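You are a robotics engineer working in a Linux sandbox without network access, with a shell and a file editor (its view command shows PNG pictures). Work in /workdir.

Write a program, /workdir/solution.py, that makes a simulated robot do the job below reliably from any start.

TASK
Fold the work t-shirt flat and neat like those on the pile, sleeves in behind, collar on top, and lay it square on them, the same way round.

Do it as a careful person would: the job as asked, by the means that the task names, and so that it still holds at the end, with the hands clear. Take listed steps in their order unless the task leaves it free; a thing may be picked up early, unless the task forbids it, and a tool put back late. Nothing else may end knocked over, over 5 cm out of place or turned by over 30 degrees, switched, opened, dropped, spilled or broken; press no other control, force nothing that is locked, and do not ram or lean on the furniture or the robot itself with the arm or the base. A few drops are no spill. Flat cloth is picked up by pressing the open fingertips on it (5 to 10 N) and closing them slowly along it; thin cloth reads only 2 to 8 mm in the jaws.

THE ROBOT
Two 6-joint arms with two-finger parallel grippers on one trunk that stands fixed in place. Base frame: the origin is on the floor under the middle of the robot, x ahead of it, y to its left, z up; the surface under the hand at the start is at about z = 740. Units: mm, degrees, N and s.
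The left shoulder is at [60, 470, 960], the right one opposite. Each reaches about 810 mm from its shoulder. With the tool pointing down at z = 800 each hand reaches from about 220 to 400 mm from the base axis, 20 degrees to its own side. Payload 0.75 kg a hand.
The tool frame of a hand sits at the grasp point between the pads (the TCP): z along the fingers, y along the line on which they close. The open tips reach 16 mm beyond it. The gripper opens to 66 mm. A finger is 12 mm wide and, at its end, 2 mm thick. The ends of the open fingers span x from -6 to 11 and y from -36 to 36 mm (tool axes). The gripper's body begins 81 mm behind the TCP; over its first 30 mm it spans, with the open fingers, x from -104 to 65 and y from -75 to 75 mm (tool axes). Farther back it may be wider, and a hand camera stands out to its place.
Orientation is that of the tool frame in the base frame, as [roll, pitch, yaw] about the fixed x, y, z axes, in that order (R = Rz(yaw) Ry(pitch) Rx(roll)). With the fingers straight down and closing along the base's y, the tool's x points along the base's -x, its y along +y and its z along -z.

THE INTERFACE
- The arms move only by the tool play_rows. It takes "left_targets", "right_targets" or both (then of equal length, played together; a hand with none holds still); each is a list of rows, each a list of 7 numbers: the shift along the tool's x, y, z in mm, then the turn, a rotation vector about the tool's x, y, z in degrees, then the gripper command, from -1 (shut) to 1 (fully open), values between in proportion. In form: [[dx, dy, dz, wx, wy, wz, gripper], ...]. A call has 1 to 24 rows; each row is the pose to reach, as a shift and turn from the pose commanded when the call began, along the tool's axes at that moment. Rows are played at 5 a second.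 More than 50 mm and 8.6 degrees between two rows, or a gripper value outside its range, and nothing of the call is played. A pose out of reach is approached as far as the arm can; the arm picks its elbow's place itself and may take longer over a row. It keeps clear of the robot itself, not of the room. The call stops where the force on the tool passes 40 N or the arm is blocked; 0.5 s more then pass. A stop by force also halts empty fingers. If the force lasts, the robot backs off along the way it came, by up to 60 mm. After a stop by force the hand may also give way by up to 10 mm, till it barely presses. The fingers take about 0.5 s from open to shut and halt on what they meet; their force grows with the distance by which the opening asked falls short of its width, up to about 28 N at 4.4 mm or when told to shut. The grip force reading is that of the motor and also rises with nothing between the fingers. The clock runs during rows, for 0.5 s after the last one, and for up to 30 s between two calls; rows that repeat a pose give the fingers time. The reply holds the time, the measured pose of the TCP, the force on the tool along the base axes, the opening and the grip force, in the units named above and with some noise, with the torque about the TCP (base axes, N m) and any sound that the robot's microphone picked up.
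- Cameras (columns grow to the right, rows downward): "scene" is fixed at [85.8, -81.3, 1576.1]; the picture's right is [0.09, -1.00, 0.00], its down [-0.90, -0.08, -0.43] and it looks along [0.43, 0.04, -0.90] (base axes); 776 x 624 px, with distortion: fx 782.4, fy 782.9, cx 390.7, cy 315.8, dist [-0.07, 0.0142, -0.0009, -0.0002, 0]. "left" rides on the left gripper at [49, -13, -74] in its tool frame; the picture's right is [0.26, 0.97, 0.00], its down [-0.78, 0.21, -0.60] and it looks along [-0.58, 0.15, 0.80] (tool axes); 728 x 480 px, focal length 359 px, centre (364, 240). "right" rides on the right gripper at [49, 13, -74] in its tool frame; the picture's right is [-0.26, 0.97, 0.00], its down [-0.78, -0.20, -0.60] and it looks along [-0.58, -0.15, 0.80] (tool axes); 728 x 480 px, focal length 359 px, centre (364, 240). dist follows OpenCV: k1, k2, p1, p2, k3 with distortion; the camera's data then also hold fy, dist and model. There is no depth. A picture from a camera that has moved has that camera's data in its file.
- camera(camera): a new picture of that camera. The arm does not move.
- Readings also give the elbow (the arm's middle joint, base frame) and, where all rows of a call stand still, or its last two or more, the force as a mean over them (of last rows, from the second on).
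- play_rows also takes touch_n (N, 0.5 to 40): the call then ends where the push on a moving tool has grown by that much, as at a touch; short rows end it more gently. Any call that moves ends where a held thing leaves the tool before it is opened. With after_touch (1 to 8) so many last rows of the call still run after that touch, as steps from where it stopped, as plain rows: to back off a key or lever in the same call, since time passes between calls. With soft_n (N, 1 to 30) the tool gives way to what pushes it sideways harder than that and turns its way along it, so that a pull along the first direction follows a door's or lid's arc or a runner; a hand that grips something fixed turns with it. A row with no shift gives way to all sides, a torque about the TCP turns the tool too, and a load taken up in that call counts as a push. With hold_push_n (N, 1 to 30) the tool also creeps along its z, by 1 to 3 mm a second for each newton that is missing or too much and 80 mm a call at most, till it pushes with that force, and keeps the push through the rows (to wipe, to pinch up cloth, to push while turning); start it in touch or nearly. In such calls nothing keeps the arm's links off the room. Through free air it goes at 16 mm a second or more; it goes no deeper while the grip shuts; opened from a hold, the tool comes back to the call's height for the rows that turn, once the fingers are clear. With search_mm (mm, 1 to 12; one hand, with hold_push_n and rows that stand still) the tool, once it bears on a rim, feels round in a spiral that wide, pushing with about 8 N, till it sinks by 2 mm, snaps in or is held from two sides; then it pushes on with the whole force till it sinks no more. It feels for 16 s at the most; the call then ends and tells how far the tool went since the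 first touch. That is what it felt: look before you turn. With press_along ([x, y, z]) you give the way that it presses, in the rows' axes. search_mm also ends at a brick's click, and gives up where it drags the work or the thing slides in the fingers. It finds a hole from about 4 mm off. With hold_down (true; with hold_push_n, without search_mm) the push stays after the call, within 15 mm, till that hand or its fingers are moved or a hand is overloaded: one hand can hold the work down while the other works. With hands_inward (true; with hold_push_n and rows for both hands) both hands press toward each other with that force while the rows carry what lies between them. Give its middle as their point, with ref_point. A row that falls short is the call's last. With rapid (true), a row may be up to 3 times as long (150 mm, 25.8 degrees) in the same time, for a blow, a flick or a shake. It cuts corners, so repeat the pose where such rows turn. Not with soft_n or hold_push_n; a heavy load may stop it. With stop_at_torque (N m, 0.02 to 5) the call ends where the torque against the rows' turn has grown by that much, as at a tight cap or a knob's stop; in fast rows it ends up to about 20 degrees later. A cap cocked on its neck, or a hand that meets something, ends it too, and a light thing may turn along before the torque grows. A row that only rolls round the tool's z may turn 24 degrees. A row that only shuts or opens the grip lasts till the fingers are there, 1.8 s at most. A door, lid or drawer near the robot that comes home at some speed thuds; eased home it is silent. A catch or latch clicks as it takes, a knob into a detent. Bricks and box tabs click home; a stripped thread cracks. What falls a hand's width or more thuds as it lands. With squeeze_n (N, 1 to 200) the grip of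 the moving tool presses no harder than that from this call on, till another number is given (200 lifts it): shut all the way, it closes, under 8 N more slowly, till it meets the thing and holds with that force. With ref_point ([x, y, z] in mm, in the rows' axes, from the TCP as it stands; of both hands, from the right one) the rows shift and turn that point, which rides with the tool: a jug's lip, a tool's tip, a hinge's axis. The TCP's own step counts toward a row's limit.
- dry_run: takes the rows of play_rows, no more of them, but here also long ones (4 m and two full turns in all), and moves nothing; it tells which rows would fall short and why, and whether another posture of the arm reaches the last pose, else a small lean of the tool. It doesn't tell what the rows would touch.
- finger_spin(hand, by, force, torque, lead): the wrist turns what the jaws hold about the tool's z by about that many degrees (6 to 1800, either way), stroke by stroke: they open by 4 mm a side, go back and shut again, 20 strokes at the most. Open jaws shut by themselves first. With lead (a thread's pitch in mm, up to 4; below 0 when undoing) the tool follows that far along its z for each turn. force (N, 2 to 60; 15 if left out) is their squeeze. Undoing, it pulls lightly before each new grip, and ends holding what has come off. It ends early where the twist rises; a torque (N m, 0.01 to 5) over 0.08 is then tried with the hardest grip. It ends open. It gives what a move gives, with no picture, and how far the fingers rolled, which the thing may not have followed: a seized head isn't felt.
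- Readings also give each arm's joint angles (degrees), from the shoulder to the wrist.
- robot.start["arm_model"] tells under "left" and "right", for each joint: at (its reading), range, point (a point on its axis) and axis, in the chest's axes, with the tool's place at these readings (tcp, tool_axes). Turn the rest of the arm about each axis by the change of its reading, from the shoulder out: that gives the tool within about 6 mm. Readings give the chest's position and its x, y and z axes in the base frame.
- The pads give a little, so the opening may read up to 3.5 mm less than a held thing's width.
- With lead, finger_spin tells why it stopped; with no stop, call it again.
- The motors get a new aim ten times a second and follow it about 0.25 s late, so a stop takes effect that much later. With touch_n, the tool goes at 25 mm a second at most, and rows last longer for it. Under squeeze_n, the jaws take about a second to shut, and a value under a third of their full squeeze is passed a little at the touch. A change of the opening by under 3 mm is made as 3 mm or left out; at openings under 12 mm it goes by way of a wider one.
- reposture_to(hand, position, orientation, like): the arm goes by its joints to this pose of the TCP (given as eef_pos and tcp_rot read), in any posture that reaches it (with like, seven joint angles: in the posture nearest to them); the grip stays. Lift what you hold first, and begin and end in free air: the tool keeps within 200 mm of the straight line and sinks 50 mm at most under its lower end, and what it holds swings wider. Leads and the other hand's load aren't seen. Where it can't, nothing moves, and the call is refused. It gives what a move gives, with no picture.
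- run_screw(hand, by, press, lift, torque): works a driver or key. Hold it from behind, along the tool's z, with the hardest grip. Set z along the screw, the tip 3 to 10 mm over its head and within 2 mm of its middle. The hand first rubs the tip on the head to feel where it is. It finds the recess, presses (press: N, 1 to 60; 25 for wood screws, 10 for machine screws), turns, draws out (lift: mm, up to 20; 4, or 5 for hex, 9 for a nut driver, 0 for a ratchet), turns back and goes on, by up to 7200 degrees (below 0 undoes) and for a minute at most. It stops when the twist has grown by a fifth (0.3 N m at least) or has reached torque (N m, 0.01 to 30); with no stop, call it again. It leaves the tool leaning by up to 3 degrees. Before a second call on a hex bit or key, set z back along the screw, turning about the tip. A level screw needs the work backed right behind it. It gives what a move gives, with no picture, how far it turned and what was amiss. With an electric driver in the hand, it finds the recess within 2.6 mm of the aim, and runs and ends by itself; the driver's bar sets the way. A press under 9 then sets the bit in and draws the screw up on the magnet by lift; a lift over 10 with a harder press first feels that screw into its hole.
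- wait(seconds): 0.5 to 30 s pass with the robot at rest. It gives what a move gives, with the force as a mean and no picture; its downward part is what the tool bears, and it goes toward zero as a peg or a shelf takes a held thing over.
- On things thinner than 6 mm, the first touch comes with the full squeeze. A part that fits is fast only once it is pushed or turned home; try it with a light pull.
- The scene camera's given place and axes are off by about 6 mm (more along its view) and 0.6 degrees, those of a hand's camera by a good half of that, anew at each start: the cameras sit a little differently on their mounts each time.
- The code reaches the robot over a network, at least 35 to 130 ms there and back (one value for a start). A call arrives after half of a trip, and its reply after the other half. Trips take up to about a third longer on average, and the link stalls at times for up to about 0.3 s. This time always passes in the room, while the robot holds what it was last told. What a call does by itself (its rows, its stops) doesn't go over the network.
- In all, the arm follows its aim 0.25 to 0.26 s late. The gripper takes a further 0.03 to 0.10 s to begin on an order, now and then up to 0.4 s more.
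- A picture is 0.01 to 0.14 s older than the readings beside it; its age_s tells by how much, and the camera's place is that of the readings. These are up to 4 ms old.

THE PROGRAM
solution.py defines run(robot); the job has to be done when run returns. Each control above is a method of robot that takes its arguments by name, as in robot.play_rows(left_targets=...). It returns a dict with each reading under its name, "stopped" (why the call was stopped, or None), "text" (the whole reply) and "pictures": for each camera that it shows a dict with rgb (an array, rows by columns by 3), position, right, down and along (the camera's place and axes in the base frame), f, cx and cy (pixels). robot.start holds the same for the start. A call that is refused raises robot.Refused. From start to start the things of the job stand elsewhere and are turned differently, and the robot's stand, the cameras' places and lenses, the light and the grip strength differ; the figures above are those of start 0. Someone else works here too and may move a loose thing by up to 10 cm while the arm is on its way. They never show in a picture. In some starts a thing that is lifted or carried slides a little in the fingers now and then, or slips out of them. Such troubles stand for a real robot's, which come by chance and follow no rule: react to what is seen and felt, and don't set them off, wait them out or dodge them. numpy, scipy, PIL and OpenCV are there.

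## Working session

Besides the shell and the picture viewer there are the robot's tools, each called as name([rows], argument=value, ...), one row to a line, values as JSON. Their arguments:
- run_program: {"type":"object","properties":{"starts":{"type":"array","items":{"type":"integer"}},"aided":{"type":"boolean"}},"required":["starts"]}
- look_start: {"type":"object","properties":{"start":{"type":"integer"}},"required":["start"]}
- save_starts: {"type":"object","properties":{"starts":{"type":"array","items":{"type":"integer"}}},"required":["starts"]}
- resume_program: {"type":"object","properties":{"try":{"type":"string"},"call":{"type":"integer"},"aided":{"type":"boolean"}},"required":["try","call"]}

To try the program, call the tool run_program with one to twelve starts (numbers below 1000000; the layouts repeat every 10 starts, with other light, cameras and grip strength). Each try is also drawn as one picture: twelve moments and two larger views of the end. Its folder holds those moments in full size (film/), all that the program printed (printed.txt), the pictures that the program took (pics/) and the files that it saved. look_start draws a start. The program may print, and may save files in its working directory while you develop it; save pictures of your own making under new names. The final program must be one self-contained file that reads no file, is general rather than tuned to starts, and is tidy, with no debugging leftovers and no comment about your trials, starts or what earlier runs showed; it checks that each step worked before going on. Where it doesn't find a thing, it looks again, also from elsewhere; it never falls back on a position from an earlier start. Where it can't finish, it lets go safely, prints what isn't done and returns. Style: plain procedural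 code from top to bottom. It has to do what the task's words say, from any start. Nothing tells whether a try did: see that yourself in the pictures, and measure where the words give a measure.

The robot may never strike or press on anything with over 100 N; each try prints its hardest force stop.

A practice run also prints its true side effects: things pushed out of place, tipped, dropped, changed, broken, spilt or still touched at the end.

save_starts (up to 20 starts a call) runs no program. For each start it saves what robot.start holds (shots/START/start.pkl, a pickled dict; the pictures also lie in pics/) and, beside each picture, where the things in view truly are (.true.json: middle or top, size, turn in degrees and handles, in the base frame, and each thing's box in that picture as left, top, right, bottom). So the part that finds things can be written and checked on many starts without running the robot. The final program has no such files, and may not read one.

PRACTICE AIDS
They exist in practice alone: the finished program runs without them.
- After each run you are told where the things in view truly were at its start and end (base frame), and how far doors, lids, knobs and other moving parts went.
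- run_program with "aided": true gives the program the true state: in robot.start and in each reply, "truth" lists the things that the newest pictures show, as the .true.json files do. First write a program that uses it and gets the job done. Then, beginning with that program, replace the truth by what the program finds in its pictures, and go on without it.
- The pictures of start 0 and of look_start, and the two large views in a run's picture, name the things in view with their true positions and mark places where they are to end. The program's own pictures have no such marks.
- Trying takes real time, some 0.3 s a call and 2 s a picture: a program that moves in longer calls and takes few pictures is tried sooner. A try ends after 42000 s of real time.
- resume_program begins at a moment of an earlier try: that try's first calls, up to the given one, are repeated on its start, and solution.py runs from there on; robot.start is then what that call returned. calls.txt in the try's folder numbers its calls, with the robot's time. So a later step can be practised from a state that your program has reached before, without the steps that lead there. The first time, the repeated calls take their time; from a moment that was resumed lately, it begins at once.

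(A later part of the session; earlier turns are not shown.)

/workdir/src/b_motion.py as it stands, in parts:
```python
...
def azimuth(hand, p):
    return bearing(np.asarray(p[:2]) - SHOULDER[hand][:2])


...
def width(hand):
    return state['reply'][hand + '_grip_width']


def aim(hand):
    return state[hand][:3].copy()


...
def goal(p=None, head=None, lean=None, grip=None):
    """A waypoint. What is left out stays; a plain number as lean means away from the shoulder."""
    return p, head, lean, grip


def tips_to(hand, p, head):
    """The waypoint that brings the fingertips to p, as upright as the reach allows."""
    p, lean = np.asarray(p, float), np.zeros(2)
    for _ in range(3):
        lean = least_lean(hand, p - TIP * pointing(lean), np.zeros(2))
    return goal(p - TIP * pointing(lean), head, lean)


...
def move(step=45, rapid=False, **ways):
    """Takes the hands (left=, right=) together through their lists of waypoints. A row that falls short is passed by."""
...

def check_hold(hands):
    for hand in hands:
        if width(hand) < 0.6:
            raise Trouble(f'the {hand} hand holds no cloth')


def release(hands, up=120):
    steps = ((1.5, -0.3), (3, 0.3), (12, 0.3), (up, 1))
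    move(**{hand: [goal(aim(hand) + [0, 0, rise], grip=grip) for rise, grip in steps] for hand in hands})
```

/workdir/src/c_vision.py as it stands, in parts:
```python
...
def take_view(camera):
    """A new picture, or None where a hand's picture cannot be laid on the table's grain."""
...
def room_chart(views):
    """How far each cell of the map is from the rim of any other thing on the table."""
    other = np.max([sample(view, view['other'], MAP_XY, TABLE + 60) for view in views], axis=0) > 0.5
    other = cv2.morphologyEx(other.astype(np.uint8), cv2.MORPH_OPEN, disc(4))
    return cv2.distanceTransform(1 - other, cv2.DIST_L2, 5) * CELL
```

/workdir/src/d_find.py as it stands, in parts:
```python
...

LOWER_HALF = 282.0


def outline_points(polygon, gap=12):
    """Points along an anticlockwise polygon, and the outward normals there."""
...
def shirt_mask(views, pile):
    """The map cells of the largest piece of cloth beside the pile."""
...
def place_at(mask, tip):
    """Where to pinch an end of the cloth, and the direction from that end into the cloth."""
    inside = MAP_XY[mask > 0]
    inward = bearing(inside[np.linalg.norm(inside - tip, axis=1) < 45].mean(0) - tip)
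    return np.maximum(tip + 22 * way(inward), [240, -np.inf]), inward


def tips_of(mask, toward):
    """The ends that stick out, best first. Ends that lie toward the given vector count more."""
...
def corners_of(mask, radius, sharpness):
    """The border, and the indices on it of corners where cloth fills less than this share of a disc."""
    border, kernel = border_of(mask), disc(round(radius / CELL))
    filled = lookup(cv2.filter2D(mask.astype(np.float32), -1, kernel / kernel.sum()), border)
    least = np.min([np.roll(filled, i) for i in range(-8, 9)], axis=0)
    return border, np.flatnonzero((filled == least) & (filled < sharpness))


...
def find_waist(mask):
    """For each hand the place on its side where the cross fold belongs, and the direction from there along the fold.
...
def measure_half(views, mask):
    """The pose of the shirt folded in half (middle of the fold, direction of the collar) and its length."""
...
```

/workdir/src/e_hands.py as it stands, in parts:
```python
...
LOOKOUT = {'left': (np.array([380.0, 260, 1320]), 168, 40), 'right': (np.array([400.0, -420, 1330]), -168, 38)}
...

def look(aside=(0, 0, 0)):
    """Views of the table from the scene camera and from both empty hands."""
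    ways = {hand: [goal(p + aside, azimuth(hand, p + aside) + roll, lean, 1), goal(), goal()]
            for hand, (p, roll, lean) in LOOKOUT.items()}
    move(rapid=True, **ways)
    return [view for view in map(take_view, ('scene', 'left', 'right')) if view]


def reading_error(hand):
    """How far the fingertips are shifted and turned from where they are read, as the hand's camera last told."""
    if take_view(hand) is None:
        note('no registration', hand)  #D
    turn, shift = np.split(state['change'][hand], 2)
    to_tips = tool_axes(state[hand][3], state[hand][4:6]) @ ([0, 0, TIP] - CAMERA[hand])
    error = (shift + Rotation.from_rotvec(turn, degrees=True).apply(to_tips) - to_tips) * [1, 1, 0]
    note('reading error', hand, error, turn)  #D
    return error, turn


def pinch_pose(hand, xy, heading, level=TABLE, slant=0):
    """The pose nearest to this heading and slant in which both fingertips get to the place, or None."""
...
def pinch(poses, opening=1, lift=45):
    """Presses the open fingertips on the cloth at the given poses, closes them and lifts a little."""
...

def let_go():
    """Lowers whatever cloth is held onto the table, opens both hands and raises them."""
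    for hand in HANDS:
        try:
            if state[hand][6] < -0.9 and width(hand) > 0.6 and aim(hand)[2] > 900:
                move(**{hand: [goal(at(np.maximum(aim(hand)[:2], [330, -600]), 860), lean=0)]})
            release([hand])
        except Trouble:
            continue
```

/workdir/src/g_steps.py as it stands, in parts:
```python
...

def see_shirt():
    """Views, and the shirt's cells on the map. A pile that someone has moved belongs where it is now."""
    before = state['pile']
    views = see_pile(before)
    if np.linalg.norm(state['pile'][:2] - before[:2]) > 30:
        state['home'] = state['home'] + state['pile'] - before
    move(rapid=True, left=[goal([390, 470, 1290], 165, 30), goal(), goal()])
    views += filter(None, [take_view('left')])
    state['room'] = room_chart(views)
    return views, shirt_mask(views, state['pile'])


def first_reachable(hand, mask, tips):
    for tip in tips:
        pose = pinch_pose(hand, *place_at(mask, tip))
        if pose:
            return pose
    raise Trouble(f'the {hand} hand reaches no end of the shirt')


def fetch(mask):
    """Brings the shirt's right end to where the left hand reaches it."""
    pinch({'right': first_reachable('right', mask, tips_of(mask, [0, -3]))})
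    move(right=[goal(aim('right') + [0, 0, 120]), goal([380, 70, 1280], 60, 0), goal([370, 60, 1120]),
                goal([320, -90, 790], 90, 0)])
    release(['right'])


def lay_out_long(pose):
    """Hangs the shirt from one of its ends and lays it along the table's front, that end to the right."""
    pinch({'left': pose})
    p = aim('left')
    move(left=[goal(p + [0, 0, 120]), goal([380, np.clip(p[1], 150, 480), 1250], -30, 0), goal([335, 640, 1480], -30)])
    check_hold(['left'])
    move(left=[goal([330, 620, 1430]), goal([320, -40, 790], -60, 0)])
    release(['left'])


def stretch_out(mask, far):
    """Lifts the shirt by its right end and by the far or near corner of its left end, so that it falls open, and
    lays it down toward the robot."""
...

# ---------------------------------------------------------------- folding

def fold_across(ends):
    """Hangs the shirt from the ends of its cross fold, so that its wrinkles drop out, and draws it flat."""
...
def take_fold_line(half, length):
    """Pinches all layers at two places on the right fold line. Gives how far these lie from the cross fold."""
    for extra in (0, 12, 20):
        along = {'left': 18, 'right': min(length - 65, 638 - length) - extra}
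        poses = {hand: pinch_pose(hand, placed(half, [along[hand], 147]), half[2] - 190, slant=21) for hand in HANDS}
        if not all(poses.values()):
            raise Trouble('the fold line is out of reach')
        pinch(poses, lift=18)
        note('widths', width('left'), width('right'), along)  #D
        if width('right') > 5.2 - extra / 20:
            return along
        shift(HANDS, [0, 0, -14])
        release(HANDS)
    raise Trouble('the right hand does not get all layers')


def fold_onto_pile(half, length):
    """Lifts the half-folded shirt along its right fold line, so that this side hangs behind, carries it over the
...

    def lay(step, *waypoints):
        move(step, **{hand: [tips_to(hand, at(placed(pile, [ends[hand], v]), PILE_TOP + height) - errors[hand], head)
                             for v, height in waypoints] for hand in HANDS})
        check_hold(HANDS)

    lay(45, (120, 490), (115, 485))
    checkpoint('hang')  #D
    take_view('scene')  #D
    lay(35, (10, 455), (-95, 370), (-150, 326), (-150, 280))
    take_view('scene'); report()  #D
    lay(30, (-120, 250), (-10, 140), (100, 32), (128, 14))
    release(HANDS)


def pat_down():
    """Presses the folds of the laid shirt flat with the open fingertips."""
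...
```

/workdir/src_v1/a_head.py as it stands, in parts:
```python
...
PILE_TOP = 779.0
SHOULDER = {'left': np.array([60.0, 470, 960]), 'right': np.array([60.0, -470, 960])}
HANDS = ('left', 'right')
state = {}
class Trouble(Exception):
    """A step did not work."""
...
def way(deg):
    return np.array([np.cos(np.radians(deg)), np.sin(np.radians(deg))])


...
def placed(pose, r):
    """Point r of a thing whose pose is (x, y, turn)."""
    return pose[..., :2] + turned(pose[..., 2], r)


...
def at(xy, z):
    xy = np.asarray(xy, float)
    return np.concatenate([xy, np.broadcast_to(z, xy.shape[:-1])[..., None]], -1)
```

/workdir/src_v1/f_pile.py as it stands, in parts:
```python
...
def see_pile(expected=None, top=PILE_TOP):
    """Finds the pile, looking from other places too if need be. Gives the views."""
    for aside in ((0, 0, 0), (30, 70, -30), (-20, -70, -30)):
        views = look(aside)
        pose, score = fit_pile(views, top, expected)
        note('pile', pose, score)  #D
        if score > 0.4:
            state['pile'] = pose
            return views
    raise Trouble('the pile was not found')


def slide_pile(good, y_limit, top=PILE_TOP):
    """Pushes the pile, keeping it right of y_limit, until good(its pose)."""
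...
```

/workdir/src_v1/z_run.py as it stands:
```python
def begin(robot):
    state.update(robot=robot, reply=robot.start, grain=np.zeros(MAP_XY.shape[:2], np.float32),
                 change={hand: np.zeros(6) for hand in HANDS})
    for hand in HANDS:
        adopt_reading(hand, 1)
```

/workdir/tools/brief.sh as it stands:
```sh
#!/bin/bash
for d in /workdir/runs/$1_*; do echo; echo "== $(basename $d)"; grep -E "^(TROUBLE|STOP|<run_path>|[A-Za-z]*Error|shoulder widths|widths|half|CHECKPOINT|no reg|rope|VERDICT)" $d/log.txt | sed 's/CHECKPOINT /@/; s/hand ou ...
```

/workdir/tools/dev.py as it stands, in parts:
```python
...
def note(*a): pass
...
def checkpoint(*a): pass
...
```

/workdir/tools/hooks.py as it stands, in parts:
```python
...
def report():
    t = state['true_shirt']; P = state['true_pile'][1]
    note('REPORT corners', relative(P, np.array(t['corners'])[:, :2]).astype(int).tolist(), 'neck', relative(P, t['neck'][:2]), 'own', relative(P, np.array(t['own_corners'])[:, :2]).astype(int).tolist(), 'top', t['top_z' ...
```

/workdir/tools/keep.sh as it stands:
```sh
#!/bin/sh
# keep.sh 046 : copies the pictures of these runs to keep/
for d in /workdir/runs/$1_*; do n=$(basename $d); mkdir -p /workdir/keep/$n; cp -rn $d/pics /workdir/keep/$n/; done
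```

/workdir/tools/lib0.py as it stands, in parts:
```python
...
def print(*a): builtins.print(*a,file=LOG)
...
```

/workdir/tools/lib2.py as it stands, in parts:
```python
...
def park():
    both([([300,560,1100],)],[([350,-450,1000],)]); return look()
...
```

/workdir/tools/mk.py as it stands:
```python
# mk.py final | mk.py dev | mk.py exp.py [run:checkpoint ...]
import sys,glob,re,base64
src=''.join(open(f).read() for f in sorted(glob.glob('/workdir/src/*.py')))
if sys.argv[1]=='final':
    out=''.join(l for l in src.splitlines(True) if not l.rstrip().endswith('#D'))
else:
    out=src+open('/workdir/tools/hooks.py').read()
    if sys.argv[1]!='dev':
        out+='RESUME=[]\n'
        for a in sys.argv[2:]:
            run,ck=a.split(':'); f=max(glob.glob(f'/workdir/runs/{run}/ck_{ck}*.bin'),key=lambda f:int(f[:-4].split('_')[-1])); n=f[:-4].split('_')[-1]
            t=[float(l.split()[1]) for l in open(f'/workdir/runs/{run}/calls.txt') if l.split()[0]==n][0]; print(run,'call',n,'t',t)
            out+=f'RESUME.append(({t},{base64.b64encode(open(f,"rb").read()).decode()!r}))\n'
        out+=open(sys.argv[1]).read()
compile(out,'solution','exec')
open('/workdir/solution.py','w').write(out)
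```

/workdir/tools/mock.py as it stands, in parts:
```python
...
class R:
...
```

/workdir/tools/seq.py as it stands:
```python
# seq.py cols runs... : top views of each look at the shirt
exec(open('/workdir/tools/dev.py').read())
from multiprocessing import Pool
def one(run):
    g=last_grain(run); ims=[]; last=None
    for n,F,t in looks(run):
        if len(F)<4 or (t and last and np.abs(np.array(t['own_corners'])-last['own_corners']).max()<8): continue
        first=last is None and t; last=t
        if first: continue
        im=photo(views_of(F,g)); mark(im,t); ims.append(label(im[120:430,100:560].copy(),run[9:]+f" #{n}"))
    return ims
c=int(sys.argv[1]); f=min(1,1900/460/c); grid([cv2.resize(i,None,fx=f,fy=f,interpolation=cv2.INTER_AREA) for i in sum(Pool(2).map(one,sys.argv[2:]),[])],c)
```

```bash
cd /workdir && cp -r src src_v2
python3 - <<'E'
import re
def sub(f,a,b):
    s=open(f).read(); assert a in s,(f,a); open(f,'w').write(s.replace(a,b))
def between(f,a,b,new):
    s=open(f).read(); i=s.index(a); j=s.index(b,i) if b else len(s); open(f,'w').write(s[:i]+new+s[j:])
sub('src/b_motion.py','''def check_hold(hands):
    for hand in hands:
        if width(hand) < 0.6:
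''','''def holds(hand):
    return state[hand][6] < -0.9 and width(hand) > 0.6


def check_hold(hands):
    for hand in hands:
        if not holds(hand):
''')
between('src/e_hands.py','def look(','def reading_error','''def look(hands, aside=(0, 0, 0)):
    """Views of the table from the scene camera and from these empty hands."""
    move(rapid=True, **{hand: [goal(p + aside, azimuth(hand, p + aside) + roll, lean, 1), goal(), goal()]
                        for hand, (p, roll, lean) in LOOKOUT.items() if hand in hands})
    return [view for view in map(take_view, ('scene', *hands)) if view]


''')
between('src/e_hands.py','\n\ndef let_go','','')
sub('src/f_pile.py','look(aside)','look(HANDS, aside)')
sub('src/d_find.py','''

LOWER_HALF = 282.0
''','''
# The cross fold lies this far from the hem.
LOWER_HALF = 303.0
''')
sub('src/d_find.py','[240, -np.inf]','[252, -np.inf]')
between('src/g_steps.py','def see_shirt','# ---------------------------------------------------------------- folding','''def see_shirt():
    """Views, and the shirt's cells on the map. A pile that someone has moved belongs where it is now."""
    before = state['pile']
    views = look(['left']) if holds('right') else see_pile(before)
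    if np.linalg.norm(state['pile'][:2] - before[:2]) > 30:
        state['home'] = state['home'] + state['pile'] - before
    move(rapid=True, left=[goal([390, 470, 1290], 165, 30), goal(), goal()])
    views += filter(None, [take_view('left')])
    state['room'] = room_chart(views)
    return views, shirt_mask(views, state['pile'])


def first_reachable(hand, mask, tips, heading=None):
    for tip in tips:
        place, inward = place_at(mask, tip)
        pose = pinch_pose(hand, place, inward if heading is None else heading)
        if pose:
            return pose
    raise Trouble(f'the {hand} hand reaches no end of the shirt')


def lay_out_long(hand):
    """Hangs the shirt from this hand and lays it along the table's front, the held end to the right."""
    p = aim(hand)
    if hand == 'left':
        hang = [goal([380, np.clip(p[1], 150, 480), 1250], -30, 0), goal([335, 640, 1480], -30)]
        lay = [goal([330, 620, 1430]), goal([320, -40, 790], -60, 0)]
    else:
        hang = [goal([380, 70, 1280], 60, 0)]
        lay = [goal([370, 60, 1120]), goal([320, -90, 790], 90, 0)]
    move(**{hand: [goal(at(p[:2], max(p[2], 930))), *hang]})
    check_hold([hand])
    move(**{hand: lay})
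    release([hand])


def let_go():
    """Opens and raises both hands, after laying on the table what hangs from them."""
    for hand in sorted(HANDS, key=holds):
        for step in (lay_out_long, lambda hand: release([hand])):
            try:
                if step is not lay_out_long or sum(map(holds, HANDS)) == 1 and holds(hand) and aim(hand)[2] > 900:
                    step(hand)
                    move(**{hand: [goal(SHOULDER[hand] + [300, 0, 140], lean=0)]})
                    break
            except Trouble as trouble:
                note('TROUBLE in let_go', trouble)  #D
                continue


def start_afresh(toward):
    """Lays the shirt out long from an end that lies toward the given vector."""
    for _ in range(4):
        try:
            mask = see_shirt()[1]
            pose = pinch_pose('left', *place_at(mask, tips_of(mask, toward)[0]))
            if pose:
                pinch({'left': pose})
                return lay_out_long('left')
            toward = [0, -3]
            pinch({'right': first_reachable('right', mask, tips_of(mask, toward))})
            lay_out_long('right')
        except Trouble as trouble:
            note('TROUBLE', trouble)  #D
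            let_go()
    raise Trouble('the shirt could not be picked up')


def stretch_out():
    """Lifts the shirt with both hands, pulls it taut so that it falls open, and lays it down toward the robot.
    The right hand keeps its hold."""
    def both(*waypoints):
        move(**{hand: [tips_to(hand, [x, y - side * slack, z], -45 * side) for x, z, slack in waypoints]
                for hand, side, y in zip(HANDS, (1, -1), (span - 195, -195))})
        check_hold(HANDS)

    span = min(660, np.linalg.norm(aim('left') - aim('right')) - 10)
    most = min(span + 120, 710)
    both((400, 1020, 15), (440, 1340, 15), (520, 1365, 15), (520, 1365, 0))
    pulls = [state['reply']['right_ft_force'][1] - state['reply']['left_ft_force'][1]]
    note('rope', span, width('left'), width('right'))  #D
    while span + 20 <= most and pulls[-1] - min(pulls) < 9:
        span += 20
        both((520, 1365, 0))
        pulls.append(state['reply']['right_ft_force'][1] - state['reply']['left_ft_force'][1])
        take_view('scene')  #D
    note('rope pulls', span, np.array(pulls))  #D
    both((698, 1355, 0), (700, 1335, 0), (690, 1305, 0), (450, 1065, 0), (215, 830, 8), (235, 805, 35), (265, 790, 40))
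    release(['left'])


def spread_out(toward):
    """Holds the shirt by its right end and stretches it out by one corner after another, first by the one that lies
    toward the given vector, until it has hung from both cuffs and lies flat. Gives the ends of the cross fold."""
    mask = see_shirt()[1]
    poses = {'right': first_reachable('right', mask, tips_of(mask, [0, -3])[:2])}
    for _ in range(5):
        checkpoint('unspread')  #D
        held = poses['right'][0] if poses else aim('right')
        border, corners = corners_of(mask, 40, 0.42)
        ends = [p for p in border[corners] if np.linalg.norm(p - held[:2]) > 400]
        poses['left'] = first_reachable('left', mask, sorted(ends, key=lambda p: -p @ toward), -45)
        pinch(poses, opening=0.3)
        stretch_out()
        mask = see_shirt()[1]
        waist = find_waist(mask)
        if waist:
            release(['right'])
            return waist
        poses, toward = {}, [1, 0.5]
    raise Trouble('the shirt did not fall open')


''')
sub('src/g_steps.py','638 - length','655 - length')
sub('src/g_steps.py','''    def lay(step, *waypoints):
        move(step, **{hand: [tips_to(hand, at(placed(pile, [ends[hand], v]), PILE_TOP + height) - errors[hand], head)
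                             for v, height in waypoints] for hand in HANDS})
''','''    def lay(step, *waypoints):
        move(step, **{hand: [tips_to(hand, at(placed(pile, [ends[hand], max(v, least)]), PILE_TOP + height) - errors[hand], head)
                             for v, height in waypoints] for hand, least in zip(HANDS, (-137, -150))})
''')
E
cat > exp.py <<'E'
def run(robot):
    try:
        begin(robot)
        see_pile(); state['home'] = state['pile']
        slide_pile(out_of_the_way, 50)
        start_afresh([0, 0.2])
        ends = spread_out([1, 0.7])
        checkpoint('spread')
        fold_across(ends)
        views, mask = see_shirt()
        checkpoint('smooth')
        half, length = measure_half(views, mask)
    except Exception:
        note(_tb.format_exc())
E
cat tools/t_mock.py tools/mock.py
```

```text
exec(open('/workdir/tools/mock.py').read().split("G['run'](R())")[0])
r=R(); G['begin'](r); S=G['state']; G['see_pile'](); S['home']=S['pile']; G['see_shirt'](); S['pile']=np.array([442,-306,-56.]);  G['take_view']=lambda c:None;G['report']=lambda:None
G['look']()
XY=G['MAP_XY']; mask=((XY[...,0]>230)&(XY[...,0]<640)&(abs(XY[...,1]-125)<225)).astype(np.uint8)
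G['stretch_out'](mask,False);G['look']()
G['fold_across'](G['find_waist'](mask))
G['look']()
G['fold_onto_pile'](np.array([600,215,180.]),362)
G['look']();G['pat_down']()
print(open('/tmp/log.txt').read())
# mock.py run : plays solution.py against the pictures of a run, to catch plain errors
import sys,glob,json,os,cv2,numpy as np
from scipy.spatial.transform import Rotation as Rot
os.chdir('/tmp'); G={}; exec(compile(open('/workdir/solution.py').read(),'solution','exec'),G)
run=sys.argv[1]; F={c:[f for f in sorted(glob.glob(f'/workdir/keep/{run}/pics/*_{c}.png')) if '/000_' not in f] for c in ('scene','left','right')}
class R:
    class Refused(Exception): pass
    def __init__(s):
        s.P={'left':np.array([285.,47,1069]),'right':np.array([309.,-172,1081])}; s.A={h:np.diag([-1.,1,-1]) for h in s.P}; s.g={h:1 for h in s.P}; s.t=0; s.start=s.rep()
    def rep(s):
        r={'time':s.t,'stopped':None,'text':''}
        for h in s.P:
            p=s.P[h].copy(); p[2]=max(p[2],756); r.update({h+'_eef_pos':p,h+'_tcp_rot':Rot.from_matrix(s.A[h]).as_euler('xyz',degrees=True),h+'_grip_width':max(6,33*(s.g[h]+1)),h+'_gripper_force':20,h+'_ft_force':[0,0,0]})
        return r
    def play_rows(s,rapid=False,**k):
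        for h in s.P:
            T=k.get(h+'_targets')
            if T:
                T=np.array(T); assert len(T)<=24; m=3 if rapid else 1
                assert np.linalg.norm(np.diff(np.r_[[[0,0,0]],T[:,:3]],axis=0),axis=1).max()<=50*m and np.abs(T[:,6]).max()<=1
                s.P[h]=s.P[h]+s.A[h]@T[-1,:3]; s.A[h]=s.A[h]@Rot.from_rotvec(T[-1,3:6],degrees=True).as_matrix(); s.g[h]=T[-1,6]; n=len(T)
        s.t+=n*.2+.5; return s.rep()
    def camera(s,camera):
        f=F[camera][0]; c=json.load(open(f[:-4]+'.json')); c['rgb']=cv2.imread(f)[...,::-1].copy(); return {**s.rep(),'pictures':{camera:c}}
G['reading_error']=lambda h:(np.zeros(3),np.zeros(3))
G['run'](R()); print(open('/tmp/log.txt').read())
```

```bash
cd /workdir && cat > tools/ed.py <<'E'
def sub(f,a,b):
    f='/workdir/src/'+f; s=open(f).read(); assert a in s,(f,a); open(f,'w').write(s.replace(a,b))
def between(f,a,b,new):
    f='/workdir/src/'+f; s=open(f).read(); i=s.index(a); j=s.index(b,i) if b else len(s); open(f,'w').write(s[:i]+new+s[j:])
E
python3 - <<'E'
exec(open('/workdir/tools/ed.py').read())
between('g_steps.py','def let_go','def start_afresh','''def park(hand):
    release([hand])
    move(**{hand: [goal(SHOULDER[hand] + [300, 0, 140], lean=0)]})


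def let_go():
    """Opens and raises both hands, after laying on the table what hangs from them."""
    for hand in sorted(HANDS, key=holds):
        hangs = list(filter(holds, HANDS)) == [hand] and aim(hand)[2] > 900
        for step in (lay_out_long, park) if hangs else (park,):
            with suppress(Trouble):
                step(hand)


''')
sub('a_head.py','import re\n','import re\nfrom contextlib import suppress\n')
sub('g_steps.py','opening=0.3','opening=0.4')
E
cat > tools/t_mock.py <<'E'
exec(open('/workdir/tools/mock.py').read().split("G['run'](R())")[0])
r=R(); G['begin'](r); S=G['state']; G['see_pile'](); S['home']=S['pile']; G['see_shirt'](); S['pile']=np.array([442,-306,-56.]);  G['take_view']=lambda c:None;G['report']=lambda:None
H=G['HANDS']; G['look'](H)
XY=G['MAP_XY']; mask=((XY[...,0]>230)&(XY[...,0]<690)&(abs(XY[...,1]-125)<225)).astype(np.uint8)
G['pinch']({'left':G['pinch_pose']('left',np.array([400,550.]),-45),'right':G['pinch_pose']('right',np.array([340,-50.]),80)})
G['stretch_out']();G['look'](['left'])
for p in ([680,280.],[640,80.]):
    G['pinch']({'left':G['pinch_pose']('left',np.array(p),-45)}); G['stretch_out']();G['look'](['left'])
G['let_go']()
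G['fold_across'](G['find_waist'](mask))
G['look'](H)
G['fold_onto_pile'](np.array([600,200,180.]),378)
G['look'](H);G['pat_down']()
print(open('/tmp/log.txt').read())
E
python3 tools/mk.py exp.py && python3 tools/t_mock.py 050_start49 | cut -c1-60 | awk 'NR>30 && NR<150' | grep -v "^pinch" | pr -2 -t -w 130
```

```text
Traceback (most recent call last):
  File "/workdir/tools/t_mock.py", line 6, in <module>
    G['stretch_out']();G['look'](['left'])
    ~~~~~~~~~~~~~~~~^^
  File "solution", line 950, in stretch_out
  File "solution", line 935, in both
  File "solution", line 138, in tips_to
  File "solution", line 104, in least_lean
Trouble: the right hand cannot reach [ 698. -195. 1371.]
```

```bash
cd /workdir && python3 - <<'E'
exec(open('/workdir/tools/ed.py').read())
sub('b_motion.py','p, lean = np.asarray(p, float), np.zeros(2)','p, lean = np.asarray(p, float), 90 * way(azimuth(hand, p))')
sub('g_steps.py','both((698, 1355, 0), (700, 1335, 0), (690, 1305, 0)','both((690, 1355, 0), (697, 1330, 0), (688, 1303, 0)')
E
python3 tools/mk.py exp.py && python3 tools/t_mock.py 050_start49 | cut -c1-60 | awk 'NR>30 && NR<190' | grep -v "^pinch" | pr -2 -t -w 130
```

```text
 #19 t17.0 l [400 550 743 -45	0   0] err [ 0	0 13] F [0 0	  #62 t83.9 l [634  86 771 -45	28 -27] err [0 0 0] F [0 0 0]
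 #19 t17.0 r [340 -50 728  80	0   0] err [ 0	0 28] F [0 0	  #63 t88.4 l [ 507  244 1372  -45   57	 -29] err [0 0 0] F [
 #20 t17.7 l [400 550 739 -45	0   0] err [ 0	0 17] F [0 0	  #63 t88.4 r [ 507 -203 1371	45   58	  34] err [0 0 0] F [
 #21 t18.4 l [400 550 736 -45	0   0] err [ 0	0 20] F [0 0	 rope 432.18 6 6
 #22 t19.1 l [400 550 733 -45	0   0] err [ 0	0 23] F [0 0	  #64 t89.1 l [ 507  263 1373  -45   56	 -26] err [0 0 0] F [
 #23 t21.4 l [401 549 733 -45	0   0] err [ 0	0 23] F [0 0	  #64 t89.1 r [ 507 -203 1371	45   58	  34] err [0 0 0] F [
 #23 t21.4 r [340 -49 728  80	0   0] err [ 0	0 28] F [0 0	  #65 t89.8 l [ 507  283 1373  -45   56	 -24] err [0 0 0] F [
 #24 t22.1 l [401 549 778 -45	0   0] err [0 0 0] F [0 0 0]	  #65 t89.8 r [ 507 -203 1371	45   58	  34] err [0 0 0] F [
 #24 t22.1 r [340 -49 773  80	0   0] err [0 0 0] F [0 0 0]	  #66 t90.5 l [ 507  302 1373  -45   56	 -21] err [0 0 0] F [
 #25 t26.2 l [ 507  398 1374  -45   56	 -9] err [0 0 0] F [	  #66 t90.5 r [ 507 -203 1371	45   58	  34] err [0 0 0] F [
 #25 t26.2 r [ 507 -203 1371   45   58	 34] err [0 0 0] F [	  #67 t91.2 l [ 507  322 1373  -45   56	 -19] err [0 0 0] F [
rope 591.05 6 6							  #67 t91.2 r [ 507 -203 1371	45   58	  34] err [0 0 0] F [
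 #26 t26.9 l [ 507  418 1374  -45   57	 -7] err [0 0 0] F [	  #68 t91.9 l [ 507  341 1373  -45   57	 -16] err [0 0 0] F [
 #26 t26.9 r [ 507 -203 1371   45   58	 34] err [0 0 0] F [	  #68 t91.9 r [ 507 -203 1371	45   58	  34] err [0 0 0] F [
 #27 t27.6 l [ 507  437 1374  -45   56	 -4] err [0 0 0] F [	  #69 t92.6 l [ 507  360 1373  -45   56	 -14] err [0 0 0] F [
 #27 t27.6 r [ 507 -203 1371   45   58	 34] err [0 0 0] F [	  #69 t92.6 r [ 507 -203 1371	45   58	  34] err [0 0 0] F [
 #28 t28.3 l [ 507  456 1374  -45   56	 -2] err [0 0 0] F [	 rope pulls 552.18 [0 0 0 0 0 0 0]
 #28 t28.3 r [ 507 -203 1371   45   58	 34] err [0 0 0] F [	  #70 t97.9 l [303 352 934 -45	 0   0] err [0 0 0] F [0 0 0]
 #29 t29.0 l [ 507  476 1374  -45   56	  1] err [0 0 0] F [	  #70 t97.9 r [ 303 -190  934	45    0	   0] err [0 0 0] F [
 #29 t29.0 r [ 507 -203 1371   45   58	 34] err [0 0 0] F [	  #71 t99.4 l [265 317 806 -45	 0   0] err [0 0 0] F [0 0 0]
 #30 t29.7 l [ 507  495 1374  -45   56	  3] err [0 0 0] F [	  #71 t99.4 r [ 265 -155  806	45    0	   0] err [0 0 0] F [
 #30 t29.7 r [ 507 -203 1371   45   58	 34] err [0 0 0] F [	  #72 t101.1 l [265 317 926 -45	  0   0] err [0 0 0] F [0 0 0
rope pulls 691.05 [0 0 0 0 0 0]					  #73 t104.2 l [ 380  260 1320	135   33  -22] err [0 0 0] F
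 #31 t35.0 l [303 491 934 -45	0   0] err [0 0 0] F [0 0 0]	  #74 t106.1 l [ 380  260 1440	135   55  -36] err [0 0 0] F
 #31 t35.0 r [ 303 -190	 934   45    0	  0] err [0 0 0] F [	  #75 t108.4 l [ 360  470 1100	135    0    0] err [0 0 0] F
 #32 t36.5 l [265 456 806 -45	0   0] err [0 0 0] F [0 0 0]	  #76 t110.1 r [ 265 -155  926	 45    0    0] err [0 0 0] F
 #32 t36.5 r [ 265 -155	 806   45    0	  0] err [0 0 0] F [	  #77 t112.4 r [ 360 -470 1100	 45    0    0] err [0 0 0] F
 #33 t38.2 l [265 456 926 -45	0   0] err [0 0 0] F [0 0 0]	 waist [688.   0.  -0.] [[-303.0, np.float64(329.999999999999
 #34 t41.3 l [ 380  260 1320  135   33	-22] err [0 0 0] F [	 fold ends {'left': (array([385., 330.]), np.float64(-90.0000
 #35 t44.0 l [676 284 955 -45  19 -16] err [0 0 0] F [0 0 0]	  #78 t115.7 l [385 330 956 -90	  0   0] err [0 0 0] F [0 0 0
 #36 t45.3 l [676 284 905 -45  15 -15] err [0 0 0] F [0 0 0]	  #78 t115.7 r [385 -80 956  90	  0   0] err [0 0 0] F [0 0 0
 #37 t46.6 l [676 284 790 -45  15 -15] err [0 0 0] F [0 0 0]	  #79 t117.0 l [385 330 906 -90	  0   0] err [0 0 0] F [0 0 0
 #38 t47.7 l [676 284 755 -45  15 -15] err [0 0 1] F [0 0 0]	  #79 t117.0 r [385 -80 906  90	  0   0] err [0 0 0] F [0 0 0
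 #39 t48.4 l [676 284 746 -45  15 -15] err [ 0	0 10] F [0 0	  #80 t118.3 l [385 330 791 -90	  0   0] err [0 0 0] F [0 0 0
 #40 t49.1 l [676 284 737 -45  15 -15] err [ 0	0 19] F [0 0	  #80 t118.3 r [385 -80 791  90	  0   0] err [0 0 0] F [0 0 0
 #41 t49.8 l [676 284 728 -45  15 -15] err [ 0	0 28] F [0 0	  #81 t119.4 l [385 330 756 -90	  0   0] err [0 0 0] F [0 0 0
 #42 t52.1 l [677 283 728 -45  15 -15] err [ 0	0 28] F [0 0	  #81 t119.4 r [385 -80 756  90	  0   0] err [0 0 0] F [0 0 0
 #43 t52.8 l [677 283 773 -45  15 -15] err [0 0 0] F [0 0 0]	  #82 t120.1 l [385 330 753 -90	  0   0] err [0 0 3] F [0 0 0
 #44 t57.3 l [ 507  399 1374  -45   56	 -9] err [0 0 0] F [	  #82 t120.1 r [385 -80 749  90	  0   0] err [0 0 7] F [0 0 0
 #44 t57.3 r [ 507 -203 1371   45   58	 34] err [0 0 0] F [	  #83 t120.8 l [385 330 749 -90	  0   0] err [0 0 7] F [0 0 0
rope 592.24 6 6							  #83 t120.8 r [385 -80 742  90	  0   0] err [ 0  0 14] F [0
 #45 t58.0 l [ 507  419 1374  -45   57	 -6] err [0 0 0] F [	  #84 t121.5 l [385 330 746 -90	  0   0] err [ 0  0 10] F [0
 #45 t58.0 r [ 507 -203 1371   45   58	 34] err [0 0 0] F [	  #84 t121.5 r [385 -80 735  90	  0   0] err [ 0  0 21] F [0
 #46 t58.7 l [ 507  438 1374  -45   56	 -4] err [0 0 0] F [	  #85 t122.2 l [385 330 742 -90	  0   0] err [ 0  0 14] F [0
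 #46 t58.7 r [ 507 -203 1371   45   58	 34] err [0 0 0] F [	  #85 t122.2 r [385 -80 728  90	  0   0] err [ 0  0 28] F [0
 #47 t59.4 l [ 507  458 1374  -45   56	 -2] err [0 0 0] F [	  #86 t122.9 l [385 330 739 -90	  0   0] err [ 0  0 17] F [0
 #47 t59.4 r [ 507 -203 1371   45   58	 34] err [0 0 0] F [	  #87 t123.6 l [385 330 736 -90	  0   0] err [ 0  0 20] F [0
 #48 t60.1 l [ 507  477 1374  -45   56	  1] err [0 0 0] F [	  #88 t124.3 l [385 330 732 -90	  0   0] err [ 0  0 24] F [0
 #48 t60.1 r [ 507 -203 1371   45   58	 34] err [0 0 0] F [	  #89 t126.6 l [385 329 732 -90	  0   0] err [ 0  0 24] F [0
 #49 t60.8 l [ 507  496 1374  -45   56	  3] err [0 0 0] F [	  #89 t126.6 r [385 -79 728  90	  0   0] err [ 0  0 28] F [0
 #49 t60.8 r [ 507 -203 1371   45   58	 34] err [0 0 0] F [	  #90 t127.3 l [385 329 777 -90	  0   0] err [0 0 0] F [0 0 0
rope pulls 692.24 [0 0 0 0 0 0]					  #90 t127.3 r [385 -79 773  90	  0   0] err [0 0 0] F [0 0 0
 #50 t66.1 l [303 492 934 -45	0   0] err [0 0 0] F [0 0 0]	 widths 6 6
 #50 t66.1 r [ 303 -190	 934   45    0	  0] err [0 0 0] F [	  #91 t130.4 l [ 208  409 1171	-90    0    0] err [0 0 0] F
 #51 t67.6 l [265 457 806 -45	0   0] err [0 0 0] F [0 0 0]	  #91 t130.4 r [ 207  -12 1171	 90    4   12] err [0 0 0] F
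 #51 t67.6 r [ 265 -155	 806   45    0	  0] err [0 0 0] F [	  #92 t133.7 l [592 409 776 -90	  0   0] err [0 0 0] F [0 0 0
 #52 t69.3 l [265 457 926 -45	0   0] err [0 0 0] F [0 0 0]	  #92 t133.7 r [586 -15 774  90	 24  21] err [0 0 0] F [0 0 0
 #53 t72.4 l [ 380  260 1320  135   33	-22] err [0 0 0] F [	  #93 t135.4 l [592 409 896 -90	  0   0] err [0 0 0] F [0 0 0
 #54 t75.1 l [633  87 953 -45  25 -25] err [0 0 0] F [0 0 0]	  #93 t135.4 r [586 -15 894  90	 25  22] err [0 0 0] F [0 0 0
 #55 t76.4 l [633  87 903 -45  25 -25] err [0 0 0] F [0 0 0]	  #94 t139.3 l [ 380  260 1320	135   33  -22] err [0 0 0] F
 #56 t77.7 l [633  87 788 -45  25 -25] err [0 0 0] F [0 0 0]	  #94 t139.3 r [ 400 -420 1330 -160   38    6] err [0 0 0] F
 #57 t78.8 l [633  87 753 -45  25 -25] err [0 0 3] F [0 0 0]	  #95 t143.4 l [ 405 -126 1010	111   20  -35] err [0 0 0] F
 #58 t79.5 l [633  87 744 -45  25 -25] err [ 0	0 12] F [0 0	  #95 t143.4 r [ 562 -358 1010	114    0    0] err [0 0 0] F
 #59 t80.2 l [633  87 735 -45  25 -25] err [ 0	0 21] F [0 0	  #96 t144.5 l [451 -95 960 114	 20 -29] err [0 0 0] F [0 0 0
 #60 t80.9 l [633  87 726 -45  27 -27] err [ 0	0 30] F [0 0	  #96 t144.5 r [ 607 -327  960	114    1    0] err [0 0 0] F
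 #61 t83.2 l [634  86 726 -45  28 -27] err [ 0	0 30] F [0 0	  #97 t146.6 l [ 480  200 1050	  0    0    0] err [0 0 0] F
 #97 t146.6 r [ 400 -250 1050	30    0	   0] err [0 0 0] F	  #102 t152.3 r [317  54 746 -10  21  -4] err [ 0  0 10] F [0
 #98 t147.9 l [574  54 954 -10	30  -6] err [0 0 0] F [0 0 0	  #103 t153.0 l [574  54 736 -10  30  -5] err [ 0  0 20] F [0
 #98 t147.9 r [317  54 955 -10	21  -4] err [0 0 0] F [0 0 0	  #103 t153.0 r [317  54 737 -10  21  -4] err [ 0  0 19] F [0
 #99 t149.2 l [574  54 904 -10	30  -5] err [0 0 0] F [0 0 0	  #104 t153.7 l [574  54 727 -10  30  -5] err [ 0  0 29] F [0
 #99 t149.2 r [317  54 905 -10	21  -4] err [0 0 0] F [0 0 0	  #104 t153.7 r [317  54 728 -10  21  -4] err [ 0  0 28] F [0
 #100 t150.5 l [574  54 789 -10	 30  -5] err [0 0 0] F [0 0	  #105 t156.0 l [575  54 727 -10  30  -5] err [ 0  0 29] F [0
 #100 t150.5 r [317  54 790 -10	 21  -4] err [0 0 0] F [0 0	  #105 t156.0 r [319  54 728 -10  21  -4] err [ 0  0 28] F [0
 #101 t151.6 l [574  54 754 -10	 30  -5] err [0 0 2] F [0 0	  #106 t156.7 l [575  54 745 -10  30  -5] err [ 0  0 11] F [0
 #101 t151.6 r [317  54 755 -10	 21  -4] err [0 0 1] F [0 0	  #106 t156.7 r [319  54 746 -10  21  -4] err [ 0  0 10] F [0
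 #102 t152.3 l [574  54 745 -10	 30  -5] err [ 0  0 11] F [0
```

```bash
cd /workdir && cat > exp.py <<'E'
def run(robot):
    try:
        begin(robot)
        see_pile(); state['home'] = state['pile']
        slide_pile(out_of_the_way, 50)
        start_afresh([0, 0.2])
        ends = spread_out([1, 0.7])
        checkpoint('spread')
        fold_across(ends)
        views, mask = see_shirt()
        checkpoint('smooth')
        half, length = measure_half(views, mask)
        slide_pile(within_reach, -45)
        half, length = measure_half(*see_shirt())
        checkpoint('ready')
        fold_onto_pile(half, length)
        look(HANDS); report()
        checkpoint('laid')
        pat_down()
        look(HANDS); report()
        checkpoint('patted')
    except Exception:
        note(_tb.format_exc())
E
sed -i "s/            take_view('scene'); report()  #D\$//" src/g_steps.py; tail -12 src/g_steps.py; python3 tools/mk.py exp.py
```

```text
    """Presses the folds of the laid shirt flat with the open fingertips."""
    places = [(-150, -85, 0), (-150, 0, 0), (-150, 85, 0), (-70, 108, 90), (60, 108, 90), (60, -108, 90),
              (-40, -108, 90), (-120, -112, 90), (-80, -55, 90), (30, -40, 90)]
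    for u, v, turn in places:
        xy = placed(state['pile'], [u, v])
        heading = state['pile'][2] + turn
        pose = pinch_pose('right', xy, heading, PILE_TOP + 9)
        if pose:
            p, head, lean = pose
            move(right=[goal(p + [0, 0, 80], head, lean, 0.6), goal(p + [0, 0, 15]), goal(p), goal(p + [0, 0, 1]),
                        goal(p + [0, 0, 80])])
```

run_program(starts=[63,64,65,66,67,68], aided=true)

```text
start 63: the program ran to its end; ended at 300 s after 193 calls; force stops 0; side effects: ts pile was pushed out of place; picture: runs/052_start63/film.png
truly, at the start (base frame, mm): work t-shirt middle [439.0, -140.0, 782.0], its own corners (two of the hem, then the upper outer ends) [[433.0, -77.0, 742.0], [355.0, -103.0, 741.0], [450.0, -211.0, 741.0], [388.0, 5.0, 741.0]], the middle of its top edge [466.0, -146.0, 748.0], 13% lying open; folded work shirt middle [491.0, -438.0, 769.0], turned -102.0 degrees; folded work shirt middle [493.0, -444.0, 749.0], turned -105.0 degrees
truly, at the end (base frame, mm): work t-shirt middle [423.0, -262.0, 791.0], its own corners (two of the hem, then the upper outer ends) [[516.0, -244.0, 785.0], [435.0, -300.0, 785.0], [465.0, -287.0, 780.0], [429.0, -319.0, 786.0]], the middle of its top edge [506.0, -420.0, 781.0], 30% lying open

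start 64: the program ran to its end; ended at 263 s after 185 calls; force stops 0; side effects: ts pile was pushed out of place; ts tee is still touched; picture: runs/052_start64/film.png
truly, at the start (base frame, mm): work t-shirt middle [444.0, 129.0, 782.0], its own corners (two of the hem, then the upper outer ends) [[434.0, 191.0, 742.0], [358.0, 159.0, 741.0], [460.0, 59.0, 741.0], [382.0, 270.0, 741.0]], the middle of its top edge [471.0, 125.0, 748.0], 13% lying open; folded work shirt middle [452.0, -245.0, 769.0], turned -80.0 degrees; folded work shirt middle [457.0, -244.0, 749.0], turned -82.0 degrees
truly, at the end (base frame, mm): work t-shirt middle [317.0, 132.0, 757.0], its own corners (two of the hem, then the upper outer ends) [[503.0, 181.0, 754.0], [254.0, 487.0, 749.0], [538.0, 240.0, 742.0], [263.0, -159.0, 806.0]], the middle of its top edge [254.0, 104.0, 763.0], 32% lying open; folded work shirt middle [443.0, -382.0, 749.0], turned -95.0 degrees; folded work shirt middle [437.0, -381.0, 769.0], turned -95.0 degrees

start 65: the program ran to its end; ended at 222 s after 160 calls; force stops 0; side effects: ts tee is still touched; picture: runs/052_start65/film.png
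truly, at the start (base frame, mm): work t-shirt middle [418.0, -7.0, 782.0], its own corners (two of the hem, then the upper outer ends) [[408.0, 55.0, 742.0], [332.0, 23.0, 741.0], [435.0, -77.0, 741.0], [355.0, 133.0, 741.0]], the middle of its top edge [445.0, -11.0, 748.0], 13% lying open; folded work shirt middle [385.0, -465.0, 769.0], turned -87.0 degrees; folded work shirt middle [390.0, -471.0, 749.0], turned -90.0 degrees
truly, at the end (base frame, mm): work t-shirt middle [245.0, 222.0, 767.0], its own corners (two of the hem, then the upper outer ends) [[355.0, 346.0, 742.0], [335.0, 516.0, 742.0], [273.0, 455.0, 757.0], [257.0, -161.0, 809.0]], the middle of its top edge [233.0, 143.0, 742.0], 23% lying open; folded work shirt middle [385.0, -465.0, 769.0], turned -87.0 degrees; folded work shirt middle [390.0, -471.0, 749.0], turned -90.0 degrees

start 66: the program ran to its end; ended at 362 s after 226 calls; force stops 0; side effects: ts pile was pushed out of place; picture: runs/052_start66/film.png
truly, at the start (base frame, mm): work t-shirt middle [414.0, -26.0, 782.0], its own corners (two of the hem, then the upper outer ends) [[418.0, 37.0, 742.0], [336.0, 22.0, 741.0], [415.0, -99.0, 741.0], [384.0, 124.0, 741.0]], the middle of its top edge [440.0, -36.0, 746.0], 13% lying open; folded work shirt middle [403.0, -433.0, 769.0], turned -98.0 degrees; folded work shirt middle [407.0, -444.0, 749.0], turned -101.0 degrees
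truly, at the end (base frame, mm): work t-shirt middle [401.0, -265.0, 787.0], its own corners (two of the hem, then the upper outer ends) [[312.0, -241.0, 789.0], [354.0, -223.0, 781.0], [464.0, -335.0, 787.0], [433.0, -326.0, 789.0]], the middle of its top edge [570.0, -453.0, 781.0], 37% lying open

start 67: the program ran to its end; ended at 180 s after 128 calls; force stops 0; side effects: ts tee is still touched; picture: runs/052_start67/film.png
truly, at the start (base frame, mm): work t-shirt middle [376.0, 81.0, 782.0], its own corners (two of the hem, then the upper outer ends) [[364.0, 143.0, 742.0], [289.0, 108.0, 741.0], [395.0, 11.0, 741.0], [310.0, 219.0, 741.0]], the middle of its top edge [404.0, 78.0, 748.0], 13% lying open; folded work shirt middle [405.0, -367.0, 769.0], turned -103.0 degrees; folded work shirt middle [407.0, -373.0, 749.0], turned -105.0 degrees
truly, at the end (base frame, mm): work t-shirt middle [436.0, 12.0, 792.0], its own corners (two of the hem, then the upper outer ends) [[523.0, 75.0, 742.0], [482.0, 323.0, 752.0], [398.0, 231.0, 748.0], [384.0, -205.0, 1018.0]], the middle of its top edge [433.0, -82.0, 793.0], 20% lying open; folded work shirt middle [405.0, -367.0, 769.0], turned -103.0 degrees; folded work shirt middle [407.0, -373.0, 749.0], turned -105.0 degrees

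start 68: the program ran to its end; ended at 228 s after 168 calls; force stops 0; side effects: ts tee is still touched; picture: runs/052_start68/film.png
truly, at the start (base frame, mm): work t-shirt middle [394.0, -4.0, 782.0], its own corners (two of the hem, then the upper outer ends) [[388.0, 59.0, 742.0], [310.0, 31.0, 741.0], [407.0, -75.0, 741.0], [340.0, 140.0, 741.0]], the middle of its top edge [421.0, -9.0, 748.0], 13% lying open; folded work shirt middle [411.0, -416.0, 769.0], turned -78.0 degrees; folded work shirt middle [416.0, -417.0, 749.0], turned -81.0 degrees
truly, at the end (base frame, mm): work t-shirt middle [303.0, 134.0, 756.0], its own corners (two of the hem, then the upper outer ends) [[493.0, 182.0, 757.0], [266.0, 440.0, 742.0], [555.0, 201.0, 742.0], [264.0, -150.0, 821.0]], the middle of its top edge [264.0, -23.0, 742.0], 35% lying open; folded work shirt middle [411.0, -416.0, 769.0], turned -78.0 degrees; folded work shirt middle [416.0, -417.0, 749.0], turned -81.0 degrees
```

```bash
cd /workdir; tools/keep.sh 052; tools/brief.sh 052; python3 tools/seq.py 7 $(ls runs | grep ^052)
```

```text
== 052_start63
@unspread 28|rope 660 3.8 3.2|rope pulls 700 [6.  6.1 2.3]|@unspread 50|rope 571.72 4.2 3.2|rope pulls 691.72 [ 1.5 -0.6  0.8 -1.5  0.9  0.6  1.8]|@spread 80|widths 3.8 3.8|@smooth 98|half [ 212.   183.  -176.9] direction 178.87 length 390.83 skew 4.18 wavy 2.11|half [ 212.  185. -177.] direction 178.91 length 391.1 skew 4.06 wavy 2.26|@ready 124|widths 5.8 3.5 {'left': 18, 'right': np.float64(263.8996992665975)}|widths 7.0 4.5 {'left': 18, 'right': np.float64(251.8996992665975)}|STOP None ['left  (row 3: the arm would meet the other arm; short by 13.0 mm and 0.0 degrees)']|STOP None ['left  (row 1: the arm would meet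 the other arm; short by 9.0 mm and 0.0 degrees)']|STOP None ['left  (row 2: the arm would meet the other arm; short by 13.0 mm and 0.0 degrees)']|STOP None ['left  (row 3: the arm would meet the other arm; short by 13.0 mm and 0.0 degrees)']|STOP None ['left  (row 1: the arm would meet the other arm; short by 6.0 mm and 0.0 degrees)']|STOP None ['left  (row 1: the arm would meet the other arm; short by 5.0 mm and 0.0 degrees)']|STOP None ['left  (row 1: the arm would meet the other arm; short by 4.0 mm and 0.0 degrees)']|STOP None ['left  (row 1: the arm would meet the other arm; short by 5.0 mm and 0.0 degrees)']|STOP None ['left  (row 1: the arm would meet the other arm; short by 6.0 mm and 0.0 degrees)']|STOP None ['left  (row 1: the arm would meet the other arm; short by 6.0 mm and 0.0 degrees)']|widths 7.0 5.8 {'left': 18, 'right': np.float64(243.8996992665975)}|@hang 170|@laid 179|@patted 193|
== 052_start64
@unspread 47|rope 601.62 3.0 4.0|rope pulls 701.62 [-2.4 -0.5 -1.  -0.2  0.9  3.5]|@unspread 74|rope 569.96 5.8 3.8|rope pulls 689.96 [2.1 2.4 2.9 3.2 3.6 4.8 6. ]|@unspread 103|rope 621.08 3.8 3.8|rope pulls 701.08 [2.2 2.4 1.8 3.3 4.9]|@unspread 127|rope 514.84 3.5 3.8|rope pulls 634.84 [1.9 6.  6.4 2.9 5.1 6.8 5.3]|@unspread 156|rope 568.34 4.2 3.8|rope pulls 688.34 [-1.5  0.4  1.3  0.7  0.9  1.   1. ]|<run_path>.Trouble: the shirt did not fall open|
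== 052_start65
@unspread 28|rope 554.37 3.5 2.9|rope pulls 674.37 [1.  0.9 2.  1.5 2.1 1.6 3.5]|@unspread 58|rope 604.02 3.1 2.6|rope pulls 704.02 [5.8 4.1 5.3 4.9 6.2 7.4]|@unspread 84|rope 651.33 3.3 2.6|rope pulls 691.33 [1.7 3.8 4. ]|@unspread 104|rope 581.27 3.5 2.6|rope pulls 701.27 [3.6 5.3 4.5 5.6 7.3 8.2 9.6]|@unspread 132|rope 582.67 2.6 2.6|rope pulls 702.67 [ 4.1  5.5  7.3  5.7  7.6 10.2 10.7]|<run_path>.Trouble: the shirt did not fall open|
== 052_start66
@unspread 28|rope 586.2 3.8 3.8|rope pulls 706.2 [-0.4 -1.  -1.7  0.4  3.2  4.9  5.9]|@unspread 58|rope 617.36 2.9 3.4|rope pulls 697.36 [3.9 4.6 5.2 6.2 6.3]|@unspread 82|rope 660 3.4 3.4|rope pulls 700 [6.  6.8 7.3]|@unspread 102|rope 581.08 3.1 3.4|rope pulls 701.08 [5.2 6.6 6.5 6.6 7.4 8.4 9.5]|@spread 132|widths 3.1 3.6|@smooth 150|half [ 221.   195.  -179.2] direction 180.87 length 377.91 skew -0.11 wavy 4.75|half [ 221.   195.  -179.2] direction 180.87 length 377.94 skew -0.1 wavy 4.73|@ready 176|widths 5.5 4.3 {'left': 18, 'right': np.float64(277.05551759065264)}|widths 6.3 6.1 {'left': 18, 'right': np.float64(265.05551759065264)}|@hang 203|@laid 212|@patted 226|
== 052_start67
@unspread 26|rope 619.94 3.1 4.3|rope pulls 699.94 [ 4.5  5.1  6.1  8.  10.5]|@unspread 52|rope 594.13 4.7 4.3|rope pulls 694.13 [5.1 6.2 6.7 5.2 5.4 7.1]|@unspread 78|rope 560.84 3.9 3.9|rope pulls 680.84 [ 1.4 -0.5  2.6  0.8  1.3  2.5  5.3]|@unspread 106|rope 545.52 7.0 3.9|rope pulls 665.52 [ 3.7  6.7  4.8  8.3  8.  10.1 12. ]|STOP stopped in row 22 (left hand): the held thing left the tool; the commanded pose is now the meas|<run_path>.Trouble: stopped in row 22 (left hand): the held thing left the tool; the commanded pose |
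== 052_start68
@unspread 28|rope 641.78 4.8 4.4|rope pulls 701.78 [-1.   0.1  1.8  3.5]|@unspread 52|rope 574.07 3.7 4.4|rope pulls 694.07 [-0.4  1.1  2.4  0.7  1.8  1.2  3.2]|@unspread 81|rope 576.58 3.7 4.4|rope pulls 696.58 [1.3 2.6 2.5 2.2 2.2 2.7 3.6]|@unspread 110|rope 505.63 3.4 4.4|rope pulls 625.63 [ 0.1 -3.2 -2.3 -0.4 -2.3 -1.  -0.9]|@unspread 139|rope 549.66 3.7 3.7|rope pulls 669.66 [1.9 6.6 5.5 5.8 5.9 5.9 6.8]|<run_path>.Trouble: the shirt did not fall open|
```

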